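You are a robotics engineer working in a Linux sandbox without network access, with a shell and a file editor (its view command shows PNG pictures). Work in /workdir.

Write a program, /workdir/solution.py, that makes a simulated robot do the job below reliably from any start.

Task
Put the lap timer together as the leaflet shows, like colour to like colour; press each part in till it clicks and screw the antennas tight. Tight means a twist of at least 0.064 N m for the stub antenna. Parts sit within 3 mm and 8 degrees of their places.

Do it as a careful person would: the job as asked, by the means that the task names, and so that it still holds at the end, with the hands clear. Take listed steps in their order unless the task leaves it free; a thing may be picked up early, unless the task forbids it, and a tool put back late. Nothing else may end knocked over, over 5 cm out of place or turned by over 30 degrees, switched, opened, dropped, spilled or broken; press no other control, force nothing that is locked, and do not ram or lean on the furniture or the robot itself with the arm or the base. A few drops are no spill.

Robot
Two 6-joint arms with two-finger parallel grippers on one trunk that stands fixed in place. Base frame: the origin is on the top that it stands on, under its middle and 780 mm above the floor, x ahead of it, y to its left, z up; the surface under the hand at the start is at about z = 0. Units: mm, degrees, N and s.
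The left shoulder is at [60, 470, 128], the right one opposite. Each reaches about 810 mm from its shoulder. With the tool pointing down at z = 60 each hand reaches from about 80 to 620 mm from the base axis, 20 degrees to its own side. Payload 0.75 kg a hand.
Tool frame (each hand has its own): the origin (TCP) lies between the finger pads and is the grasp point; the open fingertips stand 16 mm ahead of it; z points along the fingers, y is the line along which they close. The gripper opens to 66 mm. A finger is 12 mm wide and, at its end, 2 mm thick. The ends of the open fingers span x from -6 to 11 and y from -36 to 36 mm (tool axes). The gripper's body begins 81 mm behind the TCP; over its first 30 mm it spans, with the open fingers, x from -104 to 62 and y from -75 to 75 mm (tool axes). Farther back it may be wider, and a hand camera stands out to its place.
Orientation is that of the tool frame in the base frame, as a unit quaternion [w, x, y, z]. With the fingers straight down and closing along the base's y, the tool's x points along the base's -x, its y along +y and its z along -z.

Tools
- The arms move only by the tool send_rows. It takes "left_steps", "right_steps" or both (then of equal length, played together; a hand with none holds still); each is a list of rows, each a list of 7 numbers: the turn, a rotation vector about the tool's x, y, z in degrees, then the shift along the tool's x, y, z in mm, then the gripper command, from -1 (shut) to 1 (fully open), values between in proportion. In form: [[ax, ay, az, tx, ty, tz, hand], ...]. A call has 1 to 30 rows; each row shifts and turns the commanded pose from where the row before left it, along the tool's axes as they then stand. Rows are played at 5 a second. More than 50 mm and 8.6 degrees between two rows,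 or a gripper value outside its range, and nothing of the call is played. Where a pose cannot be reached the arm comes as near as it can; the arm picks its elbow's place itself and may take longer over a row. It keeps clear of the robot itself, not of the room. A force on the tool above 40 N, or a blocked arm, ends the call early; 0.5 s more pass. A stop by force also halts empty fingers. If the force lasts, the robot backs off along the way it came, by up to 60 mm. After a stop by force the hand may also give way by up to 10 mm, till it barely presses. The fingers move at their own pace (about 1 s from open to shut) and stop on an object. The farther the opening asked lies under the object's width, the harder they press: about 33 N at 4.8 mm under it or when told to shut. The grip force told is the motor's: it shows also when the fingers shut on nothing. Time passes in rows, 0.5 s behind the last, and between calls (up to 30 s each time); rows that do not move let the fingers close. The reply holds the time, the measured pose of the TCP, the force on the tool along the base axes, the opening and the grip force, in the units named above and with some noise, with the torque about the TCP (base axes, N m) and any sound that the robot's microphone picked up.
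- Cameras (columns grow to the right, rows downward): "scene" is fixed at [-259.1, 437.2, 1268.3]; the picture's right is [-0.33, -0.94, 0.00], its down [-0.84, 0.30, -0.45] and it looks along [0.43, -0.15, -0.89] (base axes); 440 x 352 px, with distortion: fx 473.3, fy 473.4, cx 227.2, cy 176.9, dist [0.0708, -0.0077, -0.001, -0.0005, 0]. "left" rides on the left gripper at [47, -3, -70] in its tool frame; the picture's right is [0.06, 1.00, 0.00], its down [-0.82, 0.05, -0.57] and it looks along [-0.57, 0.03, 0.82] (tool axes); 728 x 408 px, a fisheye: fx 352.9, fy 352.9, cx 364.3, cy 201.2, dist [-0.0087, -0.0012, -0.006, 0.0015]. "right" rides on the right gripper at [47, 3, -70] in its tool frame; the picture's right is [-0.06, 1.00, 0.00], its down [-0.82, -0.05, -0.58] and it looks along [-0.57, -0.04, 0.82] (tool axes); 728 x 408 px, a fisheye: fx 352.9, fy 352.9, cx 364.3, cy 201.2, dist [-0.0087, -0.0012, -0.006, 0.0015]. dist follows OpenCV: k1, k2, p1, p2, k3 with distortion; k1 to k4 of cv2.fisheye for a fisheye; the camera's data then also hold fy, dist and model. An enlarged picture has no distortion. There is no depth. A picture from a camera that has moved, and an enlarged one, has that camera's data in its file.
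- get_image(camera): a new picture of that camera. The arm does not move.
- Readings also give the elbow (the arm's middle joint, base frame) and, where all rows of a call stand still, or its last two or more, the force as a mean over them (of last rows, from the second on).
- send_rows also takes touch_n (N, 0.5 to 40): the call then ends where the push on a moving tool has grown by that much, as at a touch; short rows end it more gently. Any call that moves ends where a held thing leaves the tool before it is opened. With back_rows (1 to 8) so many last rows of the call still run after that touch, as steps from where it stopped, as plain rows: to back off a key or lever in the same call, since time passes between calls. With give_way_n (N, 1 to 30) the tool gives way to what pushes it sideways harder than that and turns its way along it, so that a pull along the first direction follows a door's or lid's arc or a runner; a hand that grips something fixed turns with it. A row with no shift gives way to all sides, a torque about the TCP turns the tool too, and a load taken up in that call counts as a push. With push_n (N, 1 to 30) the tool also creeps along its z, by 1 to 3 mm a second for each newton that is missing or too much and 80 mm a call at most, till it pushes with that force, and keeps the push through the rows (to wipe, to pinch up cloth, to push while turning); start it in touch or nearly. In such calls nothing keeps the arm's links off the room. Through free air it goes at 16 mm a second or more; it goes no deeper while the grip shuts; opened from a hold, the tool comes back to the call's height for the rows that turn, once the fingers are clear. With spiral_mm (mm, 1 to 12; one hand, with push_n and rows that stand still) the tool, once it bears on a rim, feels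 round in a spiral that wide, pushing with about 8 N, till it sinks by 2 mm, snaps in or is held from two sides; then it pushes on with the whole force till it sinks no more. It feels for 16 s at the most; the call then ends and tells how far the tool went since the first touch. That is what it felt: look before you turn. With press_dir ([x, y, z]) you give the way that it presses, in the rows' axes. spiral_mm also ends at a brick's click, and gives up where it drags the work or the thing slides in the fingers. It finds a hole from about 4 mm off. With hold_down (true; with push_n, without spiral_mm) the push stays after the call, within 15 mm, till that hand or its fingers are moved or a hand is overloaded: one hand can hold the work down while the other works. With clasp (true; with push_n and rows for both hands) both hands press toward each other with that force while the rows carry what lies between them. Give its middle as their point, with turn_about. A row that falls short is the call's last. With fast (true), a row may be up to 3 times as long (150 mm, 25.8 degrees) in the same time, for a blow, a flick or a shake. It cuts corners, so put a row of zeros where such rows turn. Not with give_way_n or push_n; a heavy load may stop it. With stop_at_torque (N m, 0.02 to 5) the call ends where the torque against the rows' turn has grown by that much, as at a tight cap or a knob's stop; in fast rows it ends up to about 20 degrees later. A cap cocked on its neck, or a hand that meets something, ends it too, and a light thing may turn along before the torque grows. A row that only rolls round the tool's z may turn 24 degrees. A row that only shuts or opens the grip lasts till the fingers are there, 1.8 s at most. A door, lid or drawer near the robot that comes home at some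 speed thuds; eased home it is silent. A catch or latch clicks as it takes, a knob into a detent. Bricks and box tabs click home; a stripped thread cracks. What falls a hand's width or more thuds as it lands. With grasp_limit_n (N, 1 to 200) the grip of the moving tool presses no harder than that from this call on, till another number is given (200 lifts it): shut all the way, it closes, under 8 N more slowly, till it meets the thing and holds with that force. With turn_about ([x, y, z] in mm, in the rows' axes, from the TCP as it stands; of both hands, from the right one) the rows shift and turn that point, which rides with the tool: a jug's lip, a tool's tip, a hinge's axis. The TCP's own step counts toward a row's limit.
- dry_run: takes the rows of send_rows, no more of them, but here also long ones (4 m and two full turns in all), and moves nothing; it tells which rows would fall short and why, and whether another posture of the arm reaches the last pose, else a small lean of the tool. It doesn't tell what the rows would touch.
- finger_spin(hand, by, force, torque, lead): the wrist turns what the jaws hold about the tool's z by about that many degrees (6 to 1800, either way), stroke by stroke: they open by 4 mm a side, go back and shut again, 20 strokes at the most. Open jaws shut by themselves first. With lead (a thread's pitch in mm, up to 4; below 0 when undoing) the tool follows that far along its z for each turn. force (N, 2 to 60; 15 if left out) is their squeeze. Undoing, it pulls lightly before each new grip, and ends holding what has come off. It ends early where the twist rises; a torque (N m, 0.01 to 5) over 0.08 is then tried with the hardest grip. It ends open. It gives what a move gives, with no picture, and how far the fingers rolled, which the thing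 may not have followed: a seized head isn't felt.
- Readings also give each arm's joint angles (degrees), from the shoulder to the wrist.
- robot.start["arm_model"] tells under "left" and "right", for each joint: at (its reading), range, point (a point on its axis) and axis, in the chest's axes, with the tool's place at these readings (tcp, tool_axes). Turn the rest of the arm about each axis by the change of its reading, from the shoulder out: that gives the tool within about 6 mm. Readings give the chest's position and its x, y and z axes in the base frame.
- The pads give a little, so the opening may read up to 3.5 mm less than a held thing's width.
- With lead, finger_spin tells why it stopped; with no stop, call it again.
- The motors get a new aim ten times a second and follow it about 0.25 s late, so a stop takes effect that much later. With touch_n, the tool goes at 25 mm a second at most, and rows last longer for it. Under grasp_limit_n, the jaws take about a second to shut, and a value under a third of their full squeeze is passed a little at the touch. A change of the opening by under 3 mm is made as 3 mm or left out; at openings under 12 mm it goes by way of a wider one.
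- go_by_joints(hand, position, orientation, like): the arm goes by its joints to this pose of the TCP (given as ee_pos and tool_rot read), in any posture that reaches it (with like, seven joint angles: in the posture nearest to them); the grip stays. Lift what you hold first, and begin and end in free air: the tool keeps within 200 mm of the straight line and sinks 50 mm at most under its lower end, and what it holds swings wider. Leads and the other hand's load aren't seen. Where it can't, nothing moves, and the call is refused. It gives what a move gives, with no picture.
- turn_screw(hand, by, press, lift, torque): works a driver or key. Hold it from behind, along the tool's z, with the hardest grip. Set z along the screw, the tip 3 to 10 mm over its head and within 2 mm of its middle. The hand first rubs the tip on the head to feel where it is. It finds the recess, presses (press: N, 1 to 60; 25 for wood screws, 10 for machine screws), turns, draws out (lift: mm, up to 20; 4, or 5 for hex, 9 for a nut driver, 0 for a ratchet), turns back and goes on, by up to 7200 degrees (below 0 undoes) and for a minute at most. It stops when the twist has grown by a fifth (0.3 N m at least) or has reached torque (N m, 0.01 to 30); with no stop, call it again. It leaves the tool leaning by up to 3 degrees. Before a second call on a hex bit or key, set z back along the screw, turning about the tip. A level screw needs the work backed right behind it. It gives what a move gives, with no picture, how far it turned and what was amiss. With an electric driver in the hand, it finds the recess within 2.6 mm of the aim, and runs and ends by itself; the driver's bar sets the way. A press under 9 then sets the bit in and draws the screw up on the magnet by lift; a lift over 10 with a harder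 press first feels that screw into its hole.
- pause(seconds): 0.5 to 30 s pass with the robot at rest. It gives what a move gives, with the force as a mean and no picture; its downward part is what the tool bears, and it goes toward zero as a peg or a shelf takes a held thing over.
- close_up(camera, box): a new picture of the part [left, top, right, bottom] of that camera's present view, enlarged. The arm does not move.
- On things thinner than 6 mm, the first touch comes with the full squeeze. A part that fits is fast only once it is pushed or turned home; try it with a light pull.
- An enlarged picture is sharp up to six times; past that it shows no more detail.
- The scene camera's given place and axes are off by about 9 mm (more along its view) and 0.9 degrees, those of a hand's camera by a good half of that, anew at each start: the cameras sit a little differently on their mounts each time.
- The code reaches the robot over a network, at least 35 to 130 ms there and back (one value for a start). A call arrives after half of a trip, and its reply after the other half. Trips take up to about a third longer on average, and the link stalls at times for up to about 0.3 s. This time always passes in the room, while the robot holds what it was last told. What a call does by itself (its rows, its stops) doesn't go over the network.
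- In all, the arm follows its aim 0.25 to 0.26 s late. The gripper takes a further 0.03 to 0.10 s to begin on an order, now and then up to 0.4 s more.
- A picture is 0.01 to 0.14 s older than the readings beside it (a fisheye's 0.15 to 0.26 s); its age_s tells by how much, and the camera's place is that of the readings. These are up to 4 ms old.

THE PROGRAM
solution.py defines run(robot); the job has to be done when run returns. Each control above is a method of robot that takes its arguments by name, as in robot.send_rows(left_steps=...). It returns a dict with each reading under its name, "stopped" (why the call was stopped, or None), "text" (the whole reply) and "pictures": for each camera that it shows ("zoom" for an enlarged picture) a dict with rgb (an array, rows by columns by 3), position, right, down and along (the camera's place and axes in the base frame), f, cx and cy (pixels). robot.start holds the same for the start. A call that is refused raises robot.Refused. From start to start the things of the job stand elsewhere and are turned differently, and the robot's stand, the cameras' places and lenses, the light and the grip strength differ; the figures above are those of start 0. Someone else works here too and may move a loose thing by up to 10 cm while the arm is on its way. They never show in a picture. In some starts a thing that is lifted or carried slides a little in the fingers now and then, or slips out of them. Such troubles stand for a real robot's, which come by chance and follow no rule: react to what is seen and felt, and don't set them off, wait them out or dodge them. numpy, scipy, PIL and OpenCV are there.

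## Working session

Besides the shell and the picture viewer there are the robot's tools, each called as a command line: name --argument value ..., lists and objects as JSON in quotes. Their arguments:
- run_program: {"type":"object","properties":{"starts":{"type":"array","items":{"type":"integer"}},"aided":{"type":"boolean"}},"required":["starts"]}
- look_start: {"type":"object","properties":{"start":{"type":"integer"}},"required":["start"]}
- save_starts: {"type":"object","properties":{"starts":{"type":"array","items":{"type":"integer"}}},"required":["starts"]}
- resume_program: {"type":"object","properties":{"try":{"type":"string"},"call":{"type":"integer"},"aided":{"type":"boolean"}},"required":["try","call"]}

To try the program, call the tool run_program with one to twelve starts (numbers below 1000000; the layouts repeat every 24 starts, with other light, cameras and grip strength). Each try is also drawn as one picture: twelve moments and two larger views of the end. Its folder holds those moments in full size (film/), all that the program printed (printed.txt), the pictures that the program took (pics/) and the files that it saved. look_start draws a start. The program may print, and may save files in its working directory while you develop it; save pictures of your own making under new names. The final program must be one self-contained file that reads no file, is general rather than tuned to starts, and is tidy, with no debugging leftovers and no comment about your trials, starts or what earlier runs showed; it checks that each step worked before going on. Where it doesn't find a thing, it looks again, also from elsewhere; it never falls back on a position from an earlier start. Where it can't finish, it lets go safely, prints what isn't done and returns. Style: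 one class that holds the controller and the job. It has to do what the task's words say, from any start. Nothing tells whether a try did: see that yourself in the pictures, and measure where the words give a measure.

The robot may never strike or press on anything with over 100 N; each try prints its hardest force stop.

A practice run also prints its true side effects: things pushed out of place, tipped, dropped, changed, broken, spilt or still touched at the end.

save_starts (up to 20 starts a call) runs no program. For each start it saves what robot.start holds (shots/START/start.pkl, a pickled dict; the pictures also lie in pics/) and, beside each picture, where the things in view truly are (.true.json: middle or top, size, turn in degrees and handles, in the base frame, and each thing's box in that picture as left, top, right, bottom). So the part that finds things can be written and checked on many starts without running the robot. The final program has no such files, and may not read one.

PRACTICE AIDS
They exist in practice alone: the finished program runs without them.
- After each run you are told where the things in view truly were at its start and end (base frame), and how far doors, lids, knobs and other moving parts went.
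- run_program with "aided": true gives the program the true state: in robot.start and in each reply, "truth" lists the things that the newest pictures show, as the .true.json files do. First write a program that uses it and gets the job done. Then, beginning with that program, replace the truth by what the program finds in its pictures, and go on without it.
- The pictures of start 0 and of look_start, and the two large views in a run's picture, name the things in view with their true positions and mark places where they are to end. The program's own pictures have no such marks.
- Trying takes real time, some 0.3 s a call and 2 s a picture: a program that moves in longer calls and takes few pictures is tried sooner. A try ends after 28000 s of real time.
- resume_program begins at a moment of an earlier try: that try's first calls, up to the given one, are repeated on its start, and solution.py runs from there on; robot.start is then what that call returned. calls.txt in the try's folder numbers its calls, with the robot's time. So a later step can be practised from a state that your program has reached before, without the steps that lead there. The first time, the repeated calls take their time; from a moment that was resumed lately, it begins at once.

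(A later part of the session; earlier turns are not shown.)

View /workdir/v/a.png

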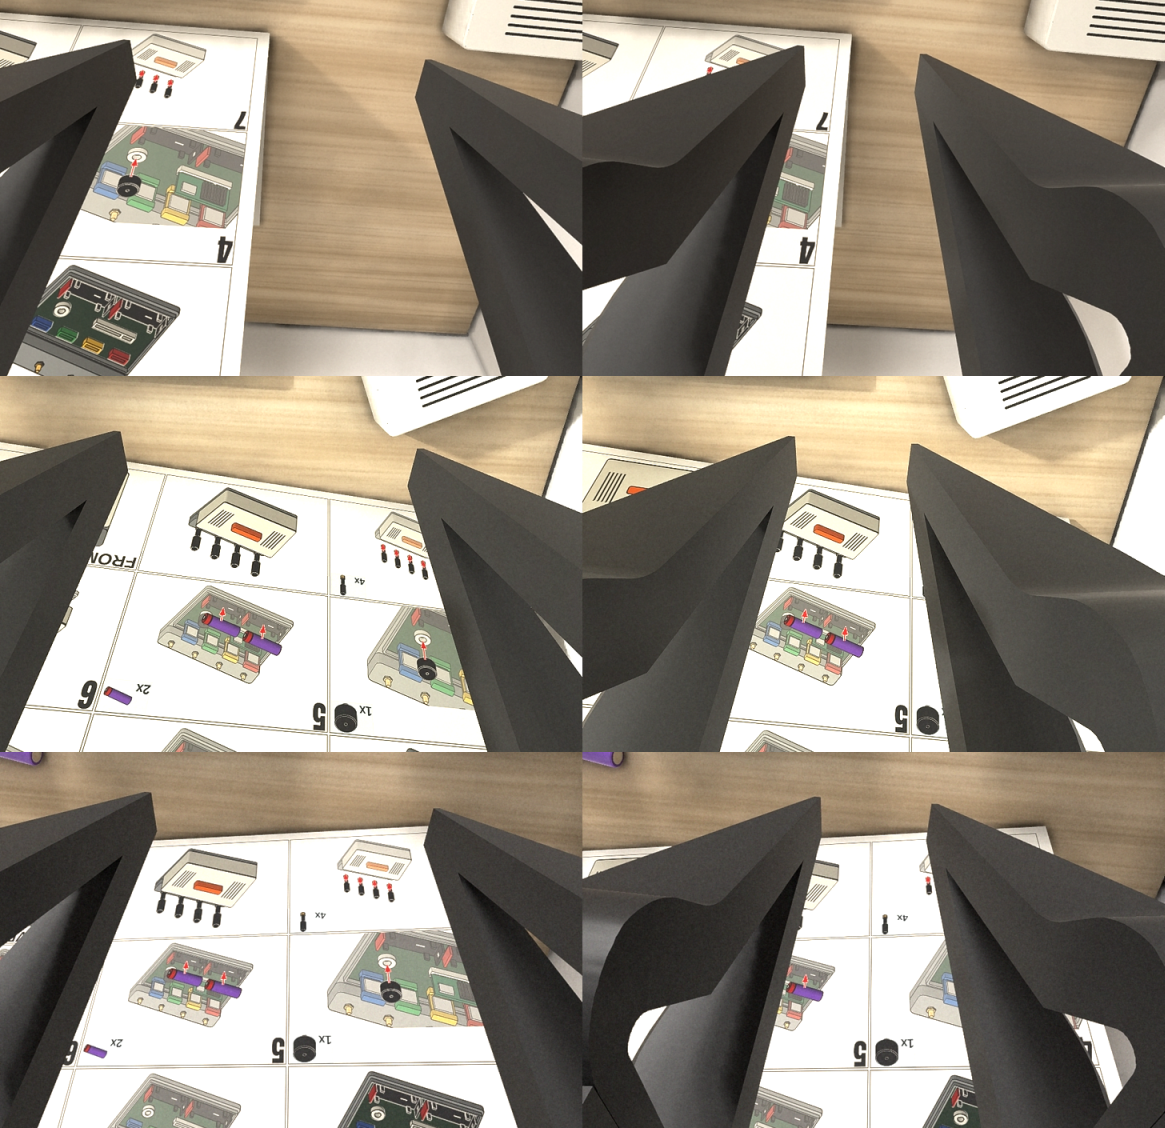

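```bash
cd /workdir; ls; ls dev runs; wc -l dev/*.py; cat dev/vis.py
```

```text
dev
mont.py
pics
runs
shots
solution.py
start0
t_list.py
v
dev:
ana1.py
arm.py
axis.pkl
base_cal.pkl
base_cal2.pkl
cal.py
cal_base.py
cal_base2.py
cal_f3.py
cal_fing.py
cal_fing2.py
cal_misc.py
cal_rack.py
ctl0.py
dbg0.py
e1.py
e2.py
e3.py
e4.py
job0.py
lib.py
models.py
ortho.py
rack_cal.pkl
t.py
t2.py
vis.py
x_head.py

runs:
002_start1
004_start16
005_start2
006_start3
007_start3
008_start7
009_start21
010_start21
011_start3
012_start3
013_start0
015_start22
016_start0
016_start1
016_start12
016_start14
016_start16
016_start20
016_start22
016_start4
   15 dev/ana1.py
   20 dev/arm.py
   48 dev/cal.py
   41 dev/cal_base.py
   21 dev/cal_base2.py
   23 dev/cal_f3.py
   29 dev/cal_fing.py
   37 dev/cal_fing2.py
   24 dev/cal_misc.py
   34 dev/cal_rack.py
   64 dev/ctl0.py
   20 dev/dbg0.py
   47 dev/e1.py
   67 dev/e2.py
   28 dev/e3.py
   21 dev/e4.py
  165 dev/job0.py
   19 dev/lib.py
   82 dev/models.py
   17 dev/ortho.py
   20 dev/t.py
   12 dev/t2.py
  229 dev/vis.py
   35 dev/x_head.py
 1118 total
import itertools
from types import SimpleNamespace

import cv2
import numpy as np
from scipy.spatial import ConvexHull
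from scipy.spatial.transform import Rotation

COLOURS = dict(red=(165, 40, 38), yellow=(195, 155, 35), green=(50, 130, 60), blue=(42, 72, 150),
               white=(190, 185, 180), grey=(105, 105, 106), board=(36, 48, 38), black=(30, 28, 27),
               hole=(22, 20, 18), gold=(165, 125, 50), wood=(140, 116, 88), rack=(122, 94, 58),
               silver=(165, 152, 138), pcb=(36, 92, 54), purple=(112, 55, 150), orange=(175, 72, 28),
               cream=(160, 152, 142))
OPPONENT = np.array([[0.35, 0.35, 0.35], [0.71, -0.71, 0.0], [0.41, 0.41, -0.82]], np.float32)


def frame(position=(0, 0, 0), turn=(0, 0, 0)):
    """A 4 x 4 pose from a position and a rotation vector in degrees or a rotation matrix."""
    pose = np.eye(4)
    turn = np.asarray(turn, float)
    pose[:3, :3] = turn if turn.ndim == 2 else Rotation.from_rotvec(turn, degrees=True).as_matrix()
    pose[:3, 3] = position
    return pose


def twist(pose):
    """Position and rotation vector (degrees) of a pose, as six numbers."""
    return np.r_[pose[:3, 3], Rotation.from_matrix(pose[:3, :3]).as_rotvec(degrees=True)]


def apply(pose, points):
    return np.asarray(points, float) @ pose[:3, :3].T + pose[:3, 3]


def unit(vectors):
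    return vectors / (np.linalg.norm(vectors, axis=-1, keepdims=True) + 1e-12)


inv = np.linalg.inv


def block(x, y, size_x, size_y, bottom, top, corner=0.0, bevel=0.0):
    """Corner points of an upright box with rounded corners and a bevelled top."""
    angles = np.radians([0, 30, 60, 90] if corner > 2 else [0, 90] if corner else [45])
    levels = [(bottom, 0), (top - bevel, 0), (top, bevel)] if bevel else [(bottom, 0), (top, 0)]
    return np.array([(x + i * (size_x / 2 - corner - inset + corner * np.cos(a)),
                      y + j * (size_y / 2 - corner - inset + corner * np.sin(a)), z)
                     for z, inset in levels for i in (-1, 1) for j in (-1, 1) for a in angles])


def lathe(x, y, profile, sides=24):
    """Points of an upright round body, from (radius, height) pairs."""
    angles = np.arange(sides) * 2 * np.pi / sides
    return np.array([(x + r * np.cos(a), y + r * np.sin(a), z) for r, z in profile for a in angles])


def shape(solids):
    """Edges and planes of convex solids, each given as (points, colour, weight of its outline in a fit)."""
    ends, normals, owner, planes, first, count = [], [], [], [], [], 0
    for index, (points, _, _) in enumerate(solids):
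        hull = ConvexHull(points)
        faces = hull.equations
        for face, (corners, neighbours) in enumerate(zip(hull.simplices, hull.neighbors)):
            for k, other in enumerate(neighbours):
                if other > face and faces[face, :3] @ faces[other, :3] < 0.9999:
                    ends.append((count + corners[k - 1], count + corners[k - 2]))
                    normals.append((faces[face, :3], faces[other, :3]))
                    owner.append(index)
        first.append(len(planes))
        planes.extend(np.unique(faces.round(5), axis=0))
        count += len(points)
    return SimpleNamespace(points=np.vstack([s[0] for s in solids]), ends=np.array(ends), normals=np.array(normals),
                           owner=np.array(owner), planes=np.array(planes, np.float32), first=np.array(first),
                           colours=np.array([COLOURS[s[1]] for s in solids], float),
                           weights=np.array([s[2] for s in solids], float))


def cast(model, pose, rays):
    """Distance to the first solid along each camera ray, and which solid that is."""
    back = inv(pose)
    slope = (rays @ back[:3, :3].T).astype(np.float32) @ model.planes[:, :3].T
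    slope[np.abs(slope) < 1e-9] = 1e-9
    depth = -(model.planes[:, :3] @ back[:3, 3] + model.planes[:, 3]).astype(np.float32) / slope
    enter = np.maximum.reduceat(np.where(slope < 0, depth, -1e9), model.first, axis=1)
    leave = np.minimum.reduceat(np.where(slope > 0, depth, 1e9), model.first, axis=1)
    enter = np.where((enter < leave) & (enter > 0), enter, np.inf)
    return enter.min(1), enter.argmin(1)


def project(view, points):
    return points[..., :2] / np.maximum(points[..., 2:], 1.0) * view.f + view.centre


def rays_of(view, pixels):
    flat = (np.asarray(pixels, float) - view.centre) / view.f
    return unit(np.concatenate([flat, np.ones_like(flat[..., :1])], -1))


def make_view(picture):
    """An undistorted picture, ready for fitting."""
    rgb = np.ascontiguousarray(picture["rgb"])
    axes = Rotation.from_matrix(np.array([picture[k] for k in ("right", "down", "along")]).T).as_matrix()
    return SimpleNamespace(rgb=rgb, tones=cv2.GaussianBlur(rgb.astype(np.float32) @ OPPONENT.T, (0, 0), 0.8),
                           f=picture["f"], centre=np.array([picture["cx"], picture["cy"]]),
                           size=np.array(rgb.shape[1::-1]), told=frame(picture["position"], axes))


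def outline(view, model, pose, others, count=500):
    """Visible points of a model's outlines, with their direction and the change of colour across them."""
    eye = inv(pose)[:3, 3]
    a, b = model.points[model.ends[:, 0]], model.points[model.ends[:, 1]]
    facing = np.einsum("eki,ei->ek", model.normals, eye - a) > 0
    pa, pb = apply(pose, a), apply(pose, b)
    ua, ub = project(view, pa), project(view, pb)
    keep = (facing[:, 0] != facing[:, 1]) & (model.weights[model.owner] > 0) & (pa[:, 2] > 15) & (pb[:, 2] > 15)
    keep &= (np.maximum(ua, ub) > 0).all(1) & (np.minimum(ua, ub) < view.size).all(1)
    length = np.where(keep, np.minimum(np.linalg.norm(ub - ua, axis=1), 800), 0)
    total = np.cumsum(length)
    marks = np.arange(1.0, total[-1], max(3.0, total[-1] / (2 * count)))
    edge = np.searchsorted(total, marks)
    part = ((total[edge] - marks) / length[edge])[:, None]
    points = a[edge] * (1 - part) + b[edge] * part
    pixels = project(view, apply(pose, points))
    out = unit(ub - ua)[edge] @ np.array([[0, 1], [-1, 0]])
    towards = project(view, apply(pose, points + 0.1 * model.normals[edge].sum(1))) - pixels
    out *= np.sign((out * towards).sum(1))[:, None]
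    inside = ((pixels > 3) & (pixels < view.size - 4)).all(1)
    edge, part, points, pixels, out = (v[inside] for v in (edge, part, points, pixels, out))
    rays = rays_of(view, np.vstack([pixels - 1.2 * out, pixels + 2.0 * out]))
    depth, solid = cast(model, pose, rays)
    colour = np.where(np.isfinite(depth)[:, None], model.colours[solid], COLOURS["wood"])
    own = np.where(np.isfinite(depth), solid, -1)
    for other, other_pose in others:
        other_depth, other_solid = cast(other, other_pose, rays)
        nearer = other_depth < depth
        depth[nearer], colour[nearer], own[nearer] = other_depth[nearer], other.colours[other_solid[nearer]], -1
    n = len(edge)
    step = (colour[n:] - colour[:n]) @ OPPONENT.T
    seen = (own[:n] == model.owner[edge]) & (np.linalg.norm(step, axis=1) > 18)
    seen &= depth[n:] > np.linalg.norm(points - eye, axis=1) - 2.5
    return SimpleNamespace(points=points[seen], out=out[seen], step=step[seen], edge=edge[seen], part=part[seen],
                           solid=model.owner[edge][seen], weight=model.weights[model.owner[edge]][seen])


def sample(image, pixels):
    pixels = pixels.astype(np.float32)
    return cv2.remap(image, pixels[..., 0], pixels[..., 1], cv2.INTER_LINEAR, borderMode=cv2.BORDER_REPLICATE)


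def response(change, step):
    """How well changes of colour agree with the expected steps: about 1 for a full match."""
    size = np.linalg.norm(step, axis=1)[:, None]
    along = np.einsum("nki,ni->nk", change, step) / size
    aside = np.sqrt(np.maximum((change ** 2).sum(2) - along ** 2, 0))
    return (along - 0.5 * aside) / (0.3 * size)


def match(view, marks, pixels, span):
    """For each outline point, the offset to the best edge within span pixels, and its strength."""
    offsets = np.arange(-span - 2, span + 3)
    profile = sample(view.tones, pixels[:, None] + offsets[:, None] * marks.out[:, None])
    strength = response(profile[:, 2:] - profile[:, :-2], marks.step)
    left, mid, right = strength[:, :-2], strength[:, 1:-1], strength[:, 2:]
    peaks = np.where((mid >= left) & (mid > right), np.clip(mid, 0, 1.5), 0)
    best = (np.sqrt(peaks) * np.exp(-0.5 * (offsets[2:-2] / span) ** 2)).argmax(1)
    rows = np.arange(len(best))
    left, mid, right, peak = (v[rows, best] for v in (left, mid, right, peaks))
    fine = np.clip(0.5 * (left - right) / np.minimum(left - 2 * mid + right, -1e-6), -0.5, 0.5)
    return offsets[2:-2][best] + fine, np.clip((peak - 0.15) / 0.35, 0, 1)


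def best_shift(view, marks, pixels, span):
    """The shift in the picture that lays an outline best on the picture's edges."""
    stride = max(1, len(pixels) // 200)
    pixels, out, step = pixels[::stride], marks.out[::stride], marks.step[::stride]
    pitch = max(2.0, span / 20)
    line = np.arange(-span, span + 1, pitch)
    shifts = np.stack(np.meshgrid(line, line), -1).reshape(-1, 2)
    soft = cv2.GaussianBlur(view.tones, (0, 0), 0.5 * pitch)
    spots = pixels[:, None] + shifts
    change = sample(soft, spots + pitch * out[:, None]) - sample(soft, spots - pitch * out[:, None])
    score = np.clip(response(change, step), 0, 1.5).mean(0)
    return shifts[(score * (1 - 0.1 * (shifts ** 2).sum(1) / span ** 2)).argmax()]


def slopes(view, pose, points):
    """Pixel motion of model points for a shift (mm) and a turn (degrees) in the model's own axes."""
    seen = apply(pose, points)
    lens = np.zeros((len(points), 2, 3))
    lens[:, 0, 0] = lens[:, 1, 1] = view.f / seen[:, 2]
    lens[:, :, 2] = -view.f * seen[:, :2] / seen[:, 2:] ** 2
    lens = lens @ pose[:3, :3]
    return np.concatenate([lens, np.radians(np.cross(points[:, None], lens))], 2)


def fit(view, model, guess, spread, others=(), search=0, spans=(12, 8, 5, 3, 2, 2)):
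    """Fit a model's pose in the camera to the picture's edges.

    spread is the covariance of the guess, or its six standard deviations, in the model's own axes;
    search is how many pixels the guess may be off. The result's score is the matched share of the outline.
    """
    spread = np.asarray(spread, float)
    prior = inv(spread if spread.ndim == 2 else np.diag(spread ** 2))
    result = SimpleNamespace(pose=guess, score=0.0, count=0, info=prior, marks=None)
    pose = guess
    for turn, span in enumerate(((search,) if search else ()) + tuple(spans)):
        if turn < 3 or turn == len(spans) - 2:
            marks = outline(view, model, pose, others)
        if len(marks.points) < 12:
            return result
        pixels = project(view, apply(pose, marks.points))
        if search and turn == 0:
            offset = marks.out @ best_shift(view, marks, pixels, span)
            strength, span = np.ones(len(offset)), 1e3
        else:
            offset, strength = match(view, marks, pixels, span)
        goal = (pixels * marks.out).sum(1) + offset
        for _ in range(3):
            miss = goal - (project(view, apply(pose, marks.points)) * marks.out).sum(1)
            rows = np.einsum("ni,nij->nj", marks.out, slopes(view, pose, marks.points))
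            noise = 1.5 + 0.5 * min(span, 12)
            weight = marks.weight * strength / (1 + (miss / (0.3 * span)) ** 2) / noise ** 2
            info = rows.T @ (rows * weight[:, None]) + prior
            change = np.linalg.solve(info, rows.T @ (weight * miss) - prior @ twist(inv(guess) @ pose))
            pose = pose @ frame(change[:3], change[3:])
    marks.good = strength * (np.abs(miss) < 1.5)
    marks.miss = miss
    return SimpleNamespace(pose=pose, score=np.average(marks.good, weights=marks.weight), count=len(miss),
                           info=info, marks=marks)
```

```bash
cd /workdir; cat dev/models.py; cat dev/job0.py; cat dev/dbg0.py
```

```text
SLOTS = dict(red=57, yellow=19, green=-19, blue=-57)
RACK_CARDS = dict(yellow=69, blue=23, red=-23, green=-69)
POSTS = (66, 22, -22, -66)
HOLDERS = (39, -39)


def moved(solids, pose):
    return [(apply(pose, points), colour, weight) for points, colour, weight in solids]


def finger_solids(width):
    """The two finger ends, in the tool's frame."""
    corners = [(x, y, 16) for x in (6, -4) for y in (-0.1, 1.6)] + [(x, y, -20) for x in (13.1, -17) for y in (3.5, 17.8)]
    far = [(x, y, -50) for x in (19, -28) for y in (6, 31)]
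    return [(np.array([(x, side * (width / 2 + y), z) for x, y, z in points]), "black", weight)
            for side in (-1, 1) for points, weight in ((corners, 1), (corners[4:] + far, 0))]


def base_solids():
    """The timer's base; its origin is on the desk under its middle, x towards the antenna posts."""
    solids = [(block(0.5, 0, 148.6, 172, 3, 10, 5, 0.85), "grey", 0.3),
              (block(59.4, 0, 30.8, 172, 10, 26.8, 5, 0.85), "grey", 0.5),
              (block(-18.5, 0, 104, 163, 10, 12.9), "board", 0),
              (block(-14.6, 27, 10.1, 58.6, 12.9, 20.35, 0.4, 0.4), "white", 1),
              (block(-14.6, 19, 3.45, 36.5, 20.33, 20.37), "hole", 1),
              (block(-14.6, 47, 3.45, 12.5, 20.33, 20.37), "hole", 1),
              (lathe(-13.6, -51, [(10, 12.9), (10, 19.25)]), "white", 1),
              (lathe(-13.6, -51, [(4.35, 19.23), (4.35, 19.27)]), "hole", 1)]
    solids += [(block(x, 0, 2.5, 164, 10, 18), "grey", 0) for x in (-69.75, 32.75)]
    solids += [(block(-18.5, y, 105, 2.5, 10, 18), "grey", 0) for y in (-80.75, 80.75)]
    for colour, y in SLOTS.items():
        solids += [(block(18.4, y, 10.1, 24.5, 12.9, 20.35, 0.4, 0.4), colour, 1),
                   (block(18.4, y, 3.48, 18.5, 20.33, 20.37), "hole", 1)]
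    for y in POSTS:
        solids += [(lathe(62.45, y, [(4.7, 26.8), (4.7, 28.45)], 12), "gold", 0.5),
                   (lathe(62.45, y, [(3, 28.45), (3, 35), (2, 36)], 12), "gold", 1)]
    for y in HOLDERS:
        solids += [(block(-51.5, y, 24.8, 71.8, 12.9, 14.55), "black", 0),
                   (block(-51.5, y - 34.5, 24.8, 2.8, 14.55, 28.65, 0.4, 0.4), "red", 1),
                   (block(-51.5, y + 34.5, 24.8, 2.8, 14.55, 28.65), "black", 0)]
        solids += [(block(-51.5, y + at, a, b, 14.55, 14.6), "white", 1)
                   for at, a, b in ((-13.85, 1.8, 8.5), (-13.85, 8.5, 1.8), (14.05, 1.8, 10))]
    return solids


def rack_solids():
    return [(block(0, 0, 199.7, 189.8, 0, 14, 6, 0.8), "rack", 0.3)]


def card_solids(colour):
    """A receiver card; like every part, it has its origin at the end that goes in, and z up."""
    return [(np.vstack([block(0, 0, 8.7, 25.8, 31, 39, 1, 1), block(0, 0, 6.7, 23.8, 30, 31)]), colour, 1),
            (block(0, 0, 2.8, 25.7, 9, 30), colour, 1), (block(0, 0, 9, 19.6, 12.2, 29.4, 0.3, 0.3), "silver", 0.5),
            (block(0, 0, 2.8, 18, 0, 9), colour, 0.5)]


def processor_solids():
    return [(block(0, 0, 2.8, 57.7, 8, 37.7), "pcb", 1), (block(-2.9, 11, 5.75, 25.9, 11, 34.5), "black", 0.5),
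            (block(-2, -16.1, 4, 15.5, 22, 34), "silver", 0.5),
            (block(0, -8, 2.8, 36, 0, 8), "gold", 0), (block(0, 20, 2.8, 12, 0, 8), "gold", 0)]


def antenna_solids():
    return [(lathe(0, 0, [(4.85, 34), (7.9, 38.5), (7.9, 65.8), (5.95, 70)]), "black", 1),
            (lathe(0, 0, [(4.85, 11), (4.85, 34)]), "black", 1), (lathe(0, 0, [(6.3, 0), (6.3, 11)]), "gold", 0.3)]


def beeper_solids():
    return [(lathe(0, 0, [(11, 9), (11, 21.5), (10.5, 22)]), "black", 1), (lathe(0, 0, [(4, 0), (4, 9)]), "black", 0.3)]


def cell_solids():
    """A cell lying along y, with its red end towards -y."""
    return moved([(lathe(0, 0, [(9, -23.5), (9, 31.5), (8, 32.5)]), "purple", 1),
                  (lathe(0, 0, [(8, -32.5), (9, -31.5), (9, -23.5)]), "red", 1)], frame((0, 0, 9), (-90, 0, 0)))


def hood_solids():
    solids = [(block(0, 0, 114, 172, 0, 46.5, 4.2, 1.8), "cream", 1), (block(0, 0, 15, 63.4, 46.5, 64, 2.8, 1.8), "orange", 1)]
    return solids + [(block(0, side * y, 58.5, 1.9, 46.48, 46.52), "hole", 1) for side in (-1, 1) for y in range(48, 73, 6)]


JOINTS = [0, 1, 3, 4, 5, 6]
FRICTION = np.array([0.2, 0.45, 0.38, 0.15, 0.2, 0.2])
DOWN = np.diag([-1.0, 1.0, -1.0, 1.0])
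NEAR, WIDE = [174, 0, 554, 380], [64, 0, 664, 408]


def gap(goal, pose):
    """The shift and the turn, in base axes, from one pose to another."""
    return np.r_[goal[:3, 3] - pose[:3, 3], twist(goal @ inv(pose))[3:]]


def spin(degrees):
    return frame(turn=(0, 0, degrees))


def lifted(pose, height):
    return frame((0, 0, height)) @ pose


def wrap(degrees):
    return (degrees + 180) % 360 - 180


def plumb(axis):
    """The shortest turn, as a rotation vector in degrees, from straight up to an axis."""
    return unit(np.cross((0, 0, 1), axis)) * np.degrees(np.arccos(np.clip(axis[2], -1, 1)))


def heading(pose):
    """The turn about the vertical that is left when a pose's z is set upright."""
    return twist(frame(turn=-plumb(pose[:3, 2])) @ pose)[5]


class Job:
    def __init__(self, robot):
        self.robot, self.reply = robot, robot.start
        self.arm = robot.start["arm_model"]["left"]
        self.shoulder = np.array(robot.start["chest position"]) + self.arm["point"][0]
        self.take_readings(robot.start)
        self.nominal = inv(self.read) @ make_view(robot.start["pictures"]["left"]).told
        self.mount = self.nominal
        self.lean, self.rise, self.doubt = np.zeros(3), 0.0, 4.0
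        self.slack, self.grip = np.zeros(6), 1.0
        self.things = {}

    def take_readings(self, reply):
        self.reply = reply
        self.read = frame(reply["left_ee_pos"], Rotation.from_quat(np.roll(reply["left_tool_rot"], -1)).as_matrix())
        self.width = reply["left_width"]

    def bearing(self, pose):
        return np.degrees(np.arctan2(pose[1, 3] - self.shoulder[1], pose[0, 3] - self.shoulder[0]))

    def levelled(self, read):
        lean = frame(turn=apply(spin(self.bearing(read)), self.lean))
        return frame(read[:3, 3] + (0, 0, self.rise), (lean @ read)[:3, :3])

    def as_read(self, pose):
        lean = frame(turn=-apply(spin(self.bearing(pose)), self.lean))
        return frame(pose[:3, 3] - (0, 0, self.rise), (lean @ pose)[:3, :3])

    @property
    def tool(self):
        return self.levelled(self.read)

    def jacobian(self):
        chain, columns = frame(self.reply["chest position"]), []
        for j in JOINTS:
            axis, point = np.array(self.arm["axis"][j]), np.array(self.arm["point"][j])
            now = chain[:3, :3] @ axis
            columns.append(np.r_[np.radians(np.cross(now, self.read[:3, 3] - apply(chain, point))), now])
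            chain = chain @ frame(point) @ frame(turn=axis * (self.reply["left_joint angles"][j] - self.arm["at"][j])) @ frame(-point)
        return np.array(columns).T

    def route(self, start, goal, step):
        """Rows along a straight line, with the wrist turned the way that stays inside its range."""
        ends = [np.r_[p[:3, 3], plumb(-p[:3, 2]), wrap(heading(p @ DOWN) - self.bearing(p))] for p in (start, goal)]
        count = max(1, int(np.ceil(np.linalg.norm(ends[1][:3] - ends[0][:3]) / step)))
        while True:
            poses = [frame(v[:3], v[3:6]) @ spin(v[6] + self.bearing(frame(v[:3]))) @ DOWN for v in np.linspace(*ends, count + 1)]
            steps = np.array([twist(inv(a) @ b) for a, b in zip(poses, poses[1:])])
            if np.linalg.norm(steps[:, 3:], axis=1).max() < 8.5:
                return [[*s[3:], *s[:3], self.grip] for s in steps.tolist()]
            count += 1

    def still(self, count):
        return [[0.0] * 6 + [self.grip]] * count

    def send(self, rows, **options):
        for first in range(0, len(rows), 30):
            self.take_readings(self.robot.send_rows(left_steps=rows[first:first + 30], **options))
            if self.reply["stopped"]:
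                self.slack[:] = 0
                return False
        return True

    def move(self, goal, step=40, hold=0, **options):
        """Go to a pose, with the joints' friction allowed for."""
        start, goal, jacobian = self.read, self.as_read(goal), self.jacobian()
        want = np.linalg.solve(jacobian, gap(goal, start))
        if np.abs(want).max() < 8:
            way = np.sign(want) * (np.abs(want) * np.maximum(np.linalg.norm(jacobian[:3], axis=0), 0.6) > 0.15)
            want = np.abs(way) * (want + way * FRICTION - self.slack)
            change = jacobian @ want
            goal = frame(start[:3, 3] + change[:3], (frame(turn=change[3:]) @ start)[:3, :3])
            before, slack = np.array(self.reply["left_joint angles"])[JOINTS], self.slack.copy()
            if not self.send(self.route(start, goal, step) + self.still(hold), **options):
                return False
            made = np.linalg.solve(jacobian, gap(self.read, start))
            self.slack = np.where(way * made > 0.08, way * FRICTION, np.clip(slack + want - made, -FRICTION, FRICTION))
            return True
        if not self.send(self.route(start, goal, step) + self.still(hold), **options):
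            return False
        last = np.linalg.solve(self.jacobian(), gap(goal, start))
        self.slack = np.clip(self.slack + last, -FRICTION, FRICTION)
        return True

    def settle(self, goal, tolerance=1.0, tries=4, hold=2):
        for _ in range(tries):
            miss = gap(goal, self.tool)
            print("   settle", miss)
            if np.linalg.norm(miss[:3]) < tolerance and np.linalg.norm(miss[3:]) < 1.0:
                break
            self.move(goal, 15, hold)

    def set_grip(self, width, **options):
        self.grip = float(np.clip(width / 33 - 1, -1, 1))
        self.send(self.still(2), **options)

    def look(self, box=NEAR):
        view = make_view(self.robot.close_up(camera="left", box=box)["pictures"]["zoom"])
        self.read = view.told @ inv(self.nominal)
        view.fingers = (shape(finger_solids(self.width)), inv(self.mount))
        return view

    @property
    def camera(self):
        return self.tool @ self.mount

    def calibrate(self, view):
        found = fit(view, view.fingers[0], inv(self.mount), (4, 4, 4, 0.2, 0.2, 0.2), search=45)
        self.mount = inv(found.pose)
        print("mount", found.score, twist(self.mount @ inv(self.nominal)))
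        return found

    def spread(self, pose, own):
        """Covariance of a thing's pose in its own axes, with the doubt about the hand's lean and height."""
        lever = np.zeros((6, 3))
        lever[:3, :2] = np.radians(np.cross(np.eye(3)[:2], pose[:3, 3] - self.tool[:3, 3])).T
        lever[3:5, :2], lever[2, 2] = np.eye(2), 2.0
        lever = np.kron(np.eye(2), pose[:3, :3].T) @ lever * self.doubt
        return lever @ lever.T + np.diag(np.square(own))

    def locate(self, view, solids, pose, others=(), search=40, own=(15, 15, 0.1, 0.05, 0.05, 5)):
        found = fit(view, shape(solids), inv(self.camera) @ pose, self.spread(pose, own), [view.fingers, *others], search)
        seen = self.camera @ found.pose
        self.lean = self.lean - apply(spin(-self.bearing(self.read)), plumb(seen[:3, 2]))
        seen = self.camera @ found.pose
        self.rise -= seen[2, 3]
        self.doubt = 1.0
        found.world = frame((*seen[:2, 3], 0), (0, 0, heading(seen)))
        print("locate %.2f" % found.score, found.count, twist(found.world)[[0, 1, 5]], "lean", self.lean, "rise %.2f" % self.rise)
        return found
import pickle
np.set_printoptions(precision=2,suppress=True,linewidth=170)
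KNOWN=('time','left_mean','hardest','stops so','left_ee','left_tool','left_force','left_torque','left_width','left_grip','left_joint ','left_elbow','right','chest','left joints allow')
def extra(r): return [l for l in r['text'].split('\n') if not l.startswith(KNOWN)]
class D(Job):
    log=[]
    def take_readings(self,reply):
        super().take_readings(reply)
        if reply is not self.robot.start and extra(reply): print('   !',extra(reply))
    def look(self,box=NEAR,name=None):
        v=super().look(box); name=name or 'p%03d'%len(self.log)
        cv2.imwrite(name+'.png',v.rgb[...,::-1])
        self.log.append(dict(name=name,rgb=v.rgb,f=v.f,centre=v.centre,told=v.told,read=self.read,tool=self.tool,mount=self.mount,width=self.width,q=self.reply['left_joint angles']))
        return v
    def state(self,t=''):
        r=self.reply; print(t,'t',r['time'],'tool',twist(self.tool@DOWN),'F',r['left_force'],r.get('left_mean force'),'T',r['left_torque'],'w',r['left_width'],r['left_gripper_force'])
    def save(self): pickle.dump(self.log,open('log.pkl','wb'))
def truth(robot,name):
    return [t for t in robot.start['truth'] if t['name']==name]
def at(t): return frame((*t['centre'][:2],0),(0,0,t['yaw']+90))
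```

```bash
cd /workdir; cat dev/e2.py; cat dev/e4.py; cat dev/lib.py; cat dev/cal_f3.py; cat dev/arm.py; cat mont.py
```

```text
def P(name,solids,height,yaw,size,opening,seat,entry,pose,racked=False,push=20):
    return SimpleNamespace(name=name,solids=solids,model=shape(solids),grip=frame((0,0,height),(0,0,yaw))@DOWN,size=size,opening=opening,seat=frame(seat),entry=entry,pose=pose,racked=racked,push=push,done=False)
def run(robot):
    j=D(robot)
    try: go(j,robot)
    finally: j.save()
def go(j,robot):
    base=at(truth(robot,'timer base')[0]); rack=at(truth(robot,'timer parts rack')[0])
    j.move(base@frame((-60,0,110))@DOWN,hold=2)
    v=j.look(); j.calibrate(v); v.fingers=(v.fingers[0],inv(j.mount))
    base=j.locate(v,base_solids(),base,search=70).world
    parts=[P(c,card_solids(c),43,0,26,42,(18.4,y,11.35),9,frame((-79,RACK_CARDS[c],5)),True) for c,y in SLOTS.items()]
    parts.append(P('proc',processor_solids(),41,0,58,66,(-14.6,27,11.35),9,frame((-32,42,5)),True))
    parts.append(P('beeper',beeper_solids(),26,0,22,42,(-13.6,-51,10.25),9,frame((173,225,0))))
    parts.append(P('cell1',cell_solids(),20,90,18,42,(-51.5,39,14.55),14,frame((149,311,0),(0,0,14)),push=28))
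    parts.append(P('cell2',cell_solids(),20,90,18,42,(-51.5,-39,14.55),14,frame((436,25,0),(0,0,136)),push=28))
    parts.append(P('hood',hood_solids(),66,90,16,42,(-18.5,0,10),8,frame((327,485,0),(0,0,-77)),push=28))
    parts+=[P('ant%d'%i,antenna_solids(),68,0,16,36,(62.45,y,28.45),7.5,frame((79.5,ry,4.5)),True) for i,(y,ry) in enumerate(zip(POSTS,(69,23,-23,-69)))]
    seated=[]
    for p in parts[:10]:
        print('=====',p.name,len(j.log))
        j.grip=p.opening/33-1
        if p.racked:
            RS=rack_solids()+[s for q in parts if q.racked and not q.done for s in moved(q.solids,q.pose)]
            w=lambda: rack@p.pose
        else: w=lambda: p.pose
        g=lambda: w()@p.grip
        if p.name=='cell2': p.grip=frame((0,0,20),(0,0,-90))@DOWN
        a=g(); a[2,3]=135; j.move(a)
        for h in (50,20):
            j.move(lifted(g(),h),hold=2); v=j.look()
            if p.racked: rack=j.locate(v,RS,rack,search=60 if h==50 else 20).world
            else:
                f=fit(v,p.model,inv(j.camera)@p.pose,(10,10,2,.5,.5,8),[v.fingers],search=60 if h==50 else 20); s=j.camera@f.pose; print('part',f.score,twist(s)); p.pose=frame(s[:3,3],(0,0,heading(s)))
        j.move(lifted(g(),6),step=10); j.settle(g(),0.8)
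        v=j.look()
        j.set_grip(0); j.send(j.still(3)); j.state('gripped')
        j.move(lifted(j.tool,25),step=8)
        a=j.tool; a[2,3]=150; j.move(a,hold=2); j.state('up')
        v=j.look(); held=inv(p.grip); sp=(1.5,1,1.5,2,4,3)
        f=fit(v,p.model,inv(j.mount)@held,sp,[v.fingers],search=20); held=j.mount@f.pose; print('held',f.score,twist(p.grip@held))
        j.look([264,60,464,260])
        def both(search):
            nonlocal held,base
            v=j.look()
            f=fit(v,p.model,inv(j.mount)@held,sp,[v.fingers,(shape(base_solids()+seated),inv(j.camera)@base)]); held=j.mount@f.pose
            if p.name[:3] in('ant','bee'): held=held@spin(-heading(p.grip@held))
            if p.name[:3]=='cel': held=held@frame((0,0,9))@frame(turn=(0,-twist(p.grip@held)[4],0))@frame((0,0,-9))
            print('held %.2f'%f.score,twist(p.grip@held))
            base=j.locate(v,base_solids()+seated,base,[(p.model,f.pose)],search=search).world
            m=twist(inv(base@p.seat)@j.tool@held); print('   tip',m); return m
        a=base@p.seat@inv(held); a[2,3]=150; j.move(a)
        if p.name=='hood':
            j.move(frame((-45,0,0))@a,hold=2); both(30); j.move(a)
        for h in (30,12,5,2.5):
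            j.move(lifted(base@p.seat@inv(held),h+p.entry),step=40 if h==30 else 10,hold=2)
            if p.name=='hood': j.look(WIDE); continue
            both(30 if h==30 else 0)
        j.state('before')
        j.send(j.still(10),push_n=p.push if p.name[:3]!='ant' else 6,spiral_mm=3); j.state('pushed')
        if p.name=='hood': j.look(WIDE)
        else: both(15)
        if p.name[:3]=='ant':
            j.take_readings(robot.finger_spin(hand='left',by=1800,force=15,torque=0.08,lead=1)); print(j.reply['text']); j.look()
        else: j.set_grip(min(p.size+5,66))
        j.state('open'); j.move(lifted(j.tool,20),step=8); j.move(lifted(j.tool,50),hold=2); j.look()
        seated+=moved(p.solids,p.seat); p.done=True
def run(robot):
    j=D(robot); T={}
    try: go(j,robot,T)
    finally: j.save()
def rmove(j,goal):
    r=j.reply; P=frame(r['right_ee_pos'],Rotation.from_quat(np.roll(r['right_tool_rot'],-1)).as_matrix())
    d=gap(goal,P); n=int(max(np.linalg.norm(d[:3])/45,np.linalg.norm(d[3:])/8))+1
    poses=[frame(P[:3,3]+d[:3]*k/n,(frame(turn=d[3:]*k/n)@P)[:3,:3]) for k in range(n+1)]
    rows=[[*s[3:],*s[:3],1.0] for s in (twist(inv(a)@b).tolist() for a,b in zip(poses,poses[1:]))]
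    j.take_readings(j.robot.send_rows(right_steps=rows))
def go(j,robot,T):
    import time; t0=time.time()
    rmove(j,frame((300,-420,260))@DOWN)
    for p,t in(((370,400,260),10),((220,170,250),15),((350,90,260),10),((410,130,260),-15)):
        j.move(frame(p,(0,t,0))@DOWN,hold=1); j.look(WIDE)
        if p[0] in(370,220): j.look()
        if p[0]==370:
            j.set_grip(26); j.send(j.still(3)); j.look(); j.grip=1.0
    base=([at(t) for t in truth(robot,'timer base')]+[frame((297,290,0))])[0]
    for yaw,x,y in((0,-40,0),(-90,-10,40),(90,-10,-40)):
        j.move(base@frame((x,y,120),(0,0,yaw))@DOWN,hold=2); j.look()
import sys,pickle
sys.path.insert(0,'/workdir')
from cal import draw,bundle
from mont import mont
exec(open('/workdir/dev/vis.py').read()+open('/workdir/dev/models.py').read()+open('/workdir/dev/job0.py').read())
np.set_printoptions(precision=2,suppress=True,linewidth=170)
def load(run):
    import glob
    out=[]
    for l in pickle.load(open(glob.glob('/workdir/runs/%03d_*/log.pkl'%run if isinstance(run,int) else run+'/log.pkl')[0],'rb')):
        v=make_view(dict(rgb=l['rgb'],right=l['told'][:3,0],down=l['told'][:3,1],along=l['told'][:3,2],position=l['told'][:3,3],f=l['f'],cx=l['centre'][0],cy=l['centre'][1]))
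        v.__dict__.update({k:l[k] for k in l if k not in v.__dict__}); v.fingers=(shape(finger_solids(v.width)),inv(v.mount)); v.cam=v.tool@v.mount; out.append(v)
    return out
def zoomed(v,things,x,y,w,h,s):
    im=cv2.resize(v.rgb[y:y+h,x:x+w,::-1],None,fx=s,fy=s,interpolation=cv2.INTER_CUBIC)
    for k,(M,p) in enumerate(things):
        m=outline(v,M,p,[t for i,t in enumerate(things) if i!=k])
        for q in (project(v,apply(p,m.points))-(x,y)+0.5)*s-0.5: cv2.circle(im,(int(q[0]*8),int(q[1]*8)),7,(255,255,0),-1,cv2.LINE_AA,3)
    return im
from lib import *
from scipy.optimize import least_squares
ST=[22,0,1,4,12,14,16,20]
B=shape(base_solids()); out={}
for s in ST:
    V=load('/workdir/runs/016_start%d'%s); nom=V[0].mount
    base=frame((347 if s==22 else 297,290,0)); F=[fit(v,B,inv(v.cam)@base,[20,20,20,5,5,5],[v.fingers],search=70) for v in V[7:]]
    def mount(x): return frame((x[0],x[1],0),(x[2],x[3],0))@nom
    def res(x):
        r=[]
        for v,f in zip(V[7:],F):
            T=frame(v.read[:3,3],(frame(turn=x[4:7])@v.read)[:3,:3])
            r.append(twist(inv(frame((x[7],x[8],x[9]),(0,0,x[10])))@T@mount(x)@f.pose)*[1,1,1,3,3,3])
        return np.concatenate(r)
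    o=least_squares(res,[0,0,0,0,0,0,0,297,290,0,0]); x=o.x
    M=mount(x); out[s]=M
    print(s,[round(f.score,2) for f in F],'cam shift',M[:3,3]-nom[:3,3],'rot',x[2:4],'lean',x[4:7],'base',x[7:],'rms %.2f'%np.sqrt(np.mean(o.fun**2)),nom[:3,3],V[0].f,V[1].f)
pickle.dump(out,open('axis.pkl','wb'))
ims=[]
for s in (0,4,16):
    V=load('/workdir/runs/016_start%d'%s)
    ims+=[cv2.convertScaleAbs(V[k].rgb[230:700,:,::-1],alpha=1.5) for k in (1,2)]
mont(ims,2,scale=0.8)
from cal import *
IDX=[0,1,3,4,5,6]
def chain(am,q):
    """tool pose and 6x6 jacobian (mm, deg per deg) in the base frame"""
    T=frame((0,0,128)); axes=[];pts=[]
    for j in IDX:
        a=np.array(am['axis'][j]); p=np.array(am['point'][j]); axes.append(T[:3,:3]@a); pts.append(apply(T,p))
        T=T@frame(p)@frame(turn=a*(q[j]-am['at'][j]))@frame(-p)
    T=T@frame(am['tcp'],Rotation.from_matrix(np.array(am['tool_axes']).T).as_matrix())
    J=np.array([np.r_[np.radians(np.cross(a,T[:3,3]-p)),a] for a,p in zip(axes,pts)]).T
    return T,J
def diff(A,B): return np.r_[A[:3,3]-B[:3,3],twist(A@inv(B))[3:]]
if __name__=='__main__':
    d=pickle.load(open('/workdir/runs/007_start3/log.pkl','rb')); am=d['start']['arm_model']['left']
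    print(am)
    prev=d['start']; cmd=tool_of(prev)
    for p,R,r in d['moves']:
        q=np.array(r['left_joint angles']); T,J=chain(am,q); M=tool_of(r)
        print('fk',diff(T,M)[:3],'dq',(q-np.array(prev['left_joint angles']))[IDX].round(0),'eq',np.linalg.solve(J,diff(frame(p,R),M)))
        prev=r
import sys,cv2,numpy as np
def mont(files,cols=2,out='/workdir/v/a.png',scale=1.0):
    ims=[cv2.imread(f) if isinstance(f,str) else f for f in files]
    H=max(i.shape[0] for i in ims); W=max(i.shape[1] for i in ims)
    o=[]
    for f,i in zip(files,ims):
        c=np.zeros((H,W,3),np.uint8); c[:i.shape[0],:i.shape[1]]=i
        if isinstance(f,str): cv2.putText(c,f.split('/')[-1][:-4],(4,14),0,0.5,(0,255,255),1)
        o.append(c)
    while len(o)%cols: o.append(np.zeros_like(o[0]))
    m=np.vstack([np.hstack(o[k:k+cols]) for k in range(0,len(o),cols)])
    if scale!=1: m=cv2.resize(m,None,fx=scale,fy=scale,interpolation=cv2.INTER_AREA if scale<1 else cv2.INTER_CUBIC)
    cv2.imwrite(out,m)
if __name__=='__main__':
    mont(sys.argv[3:],int(sys.argv[1]),scale=float(sys.argv[2]))
```

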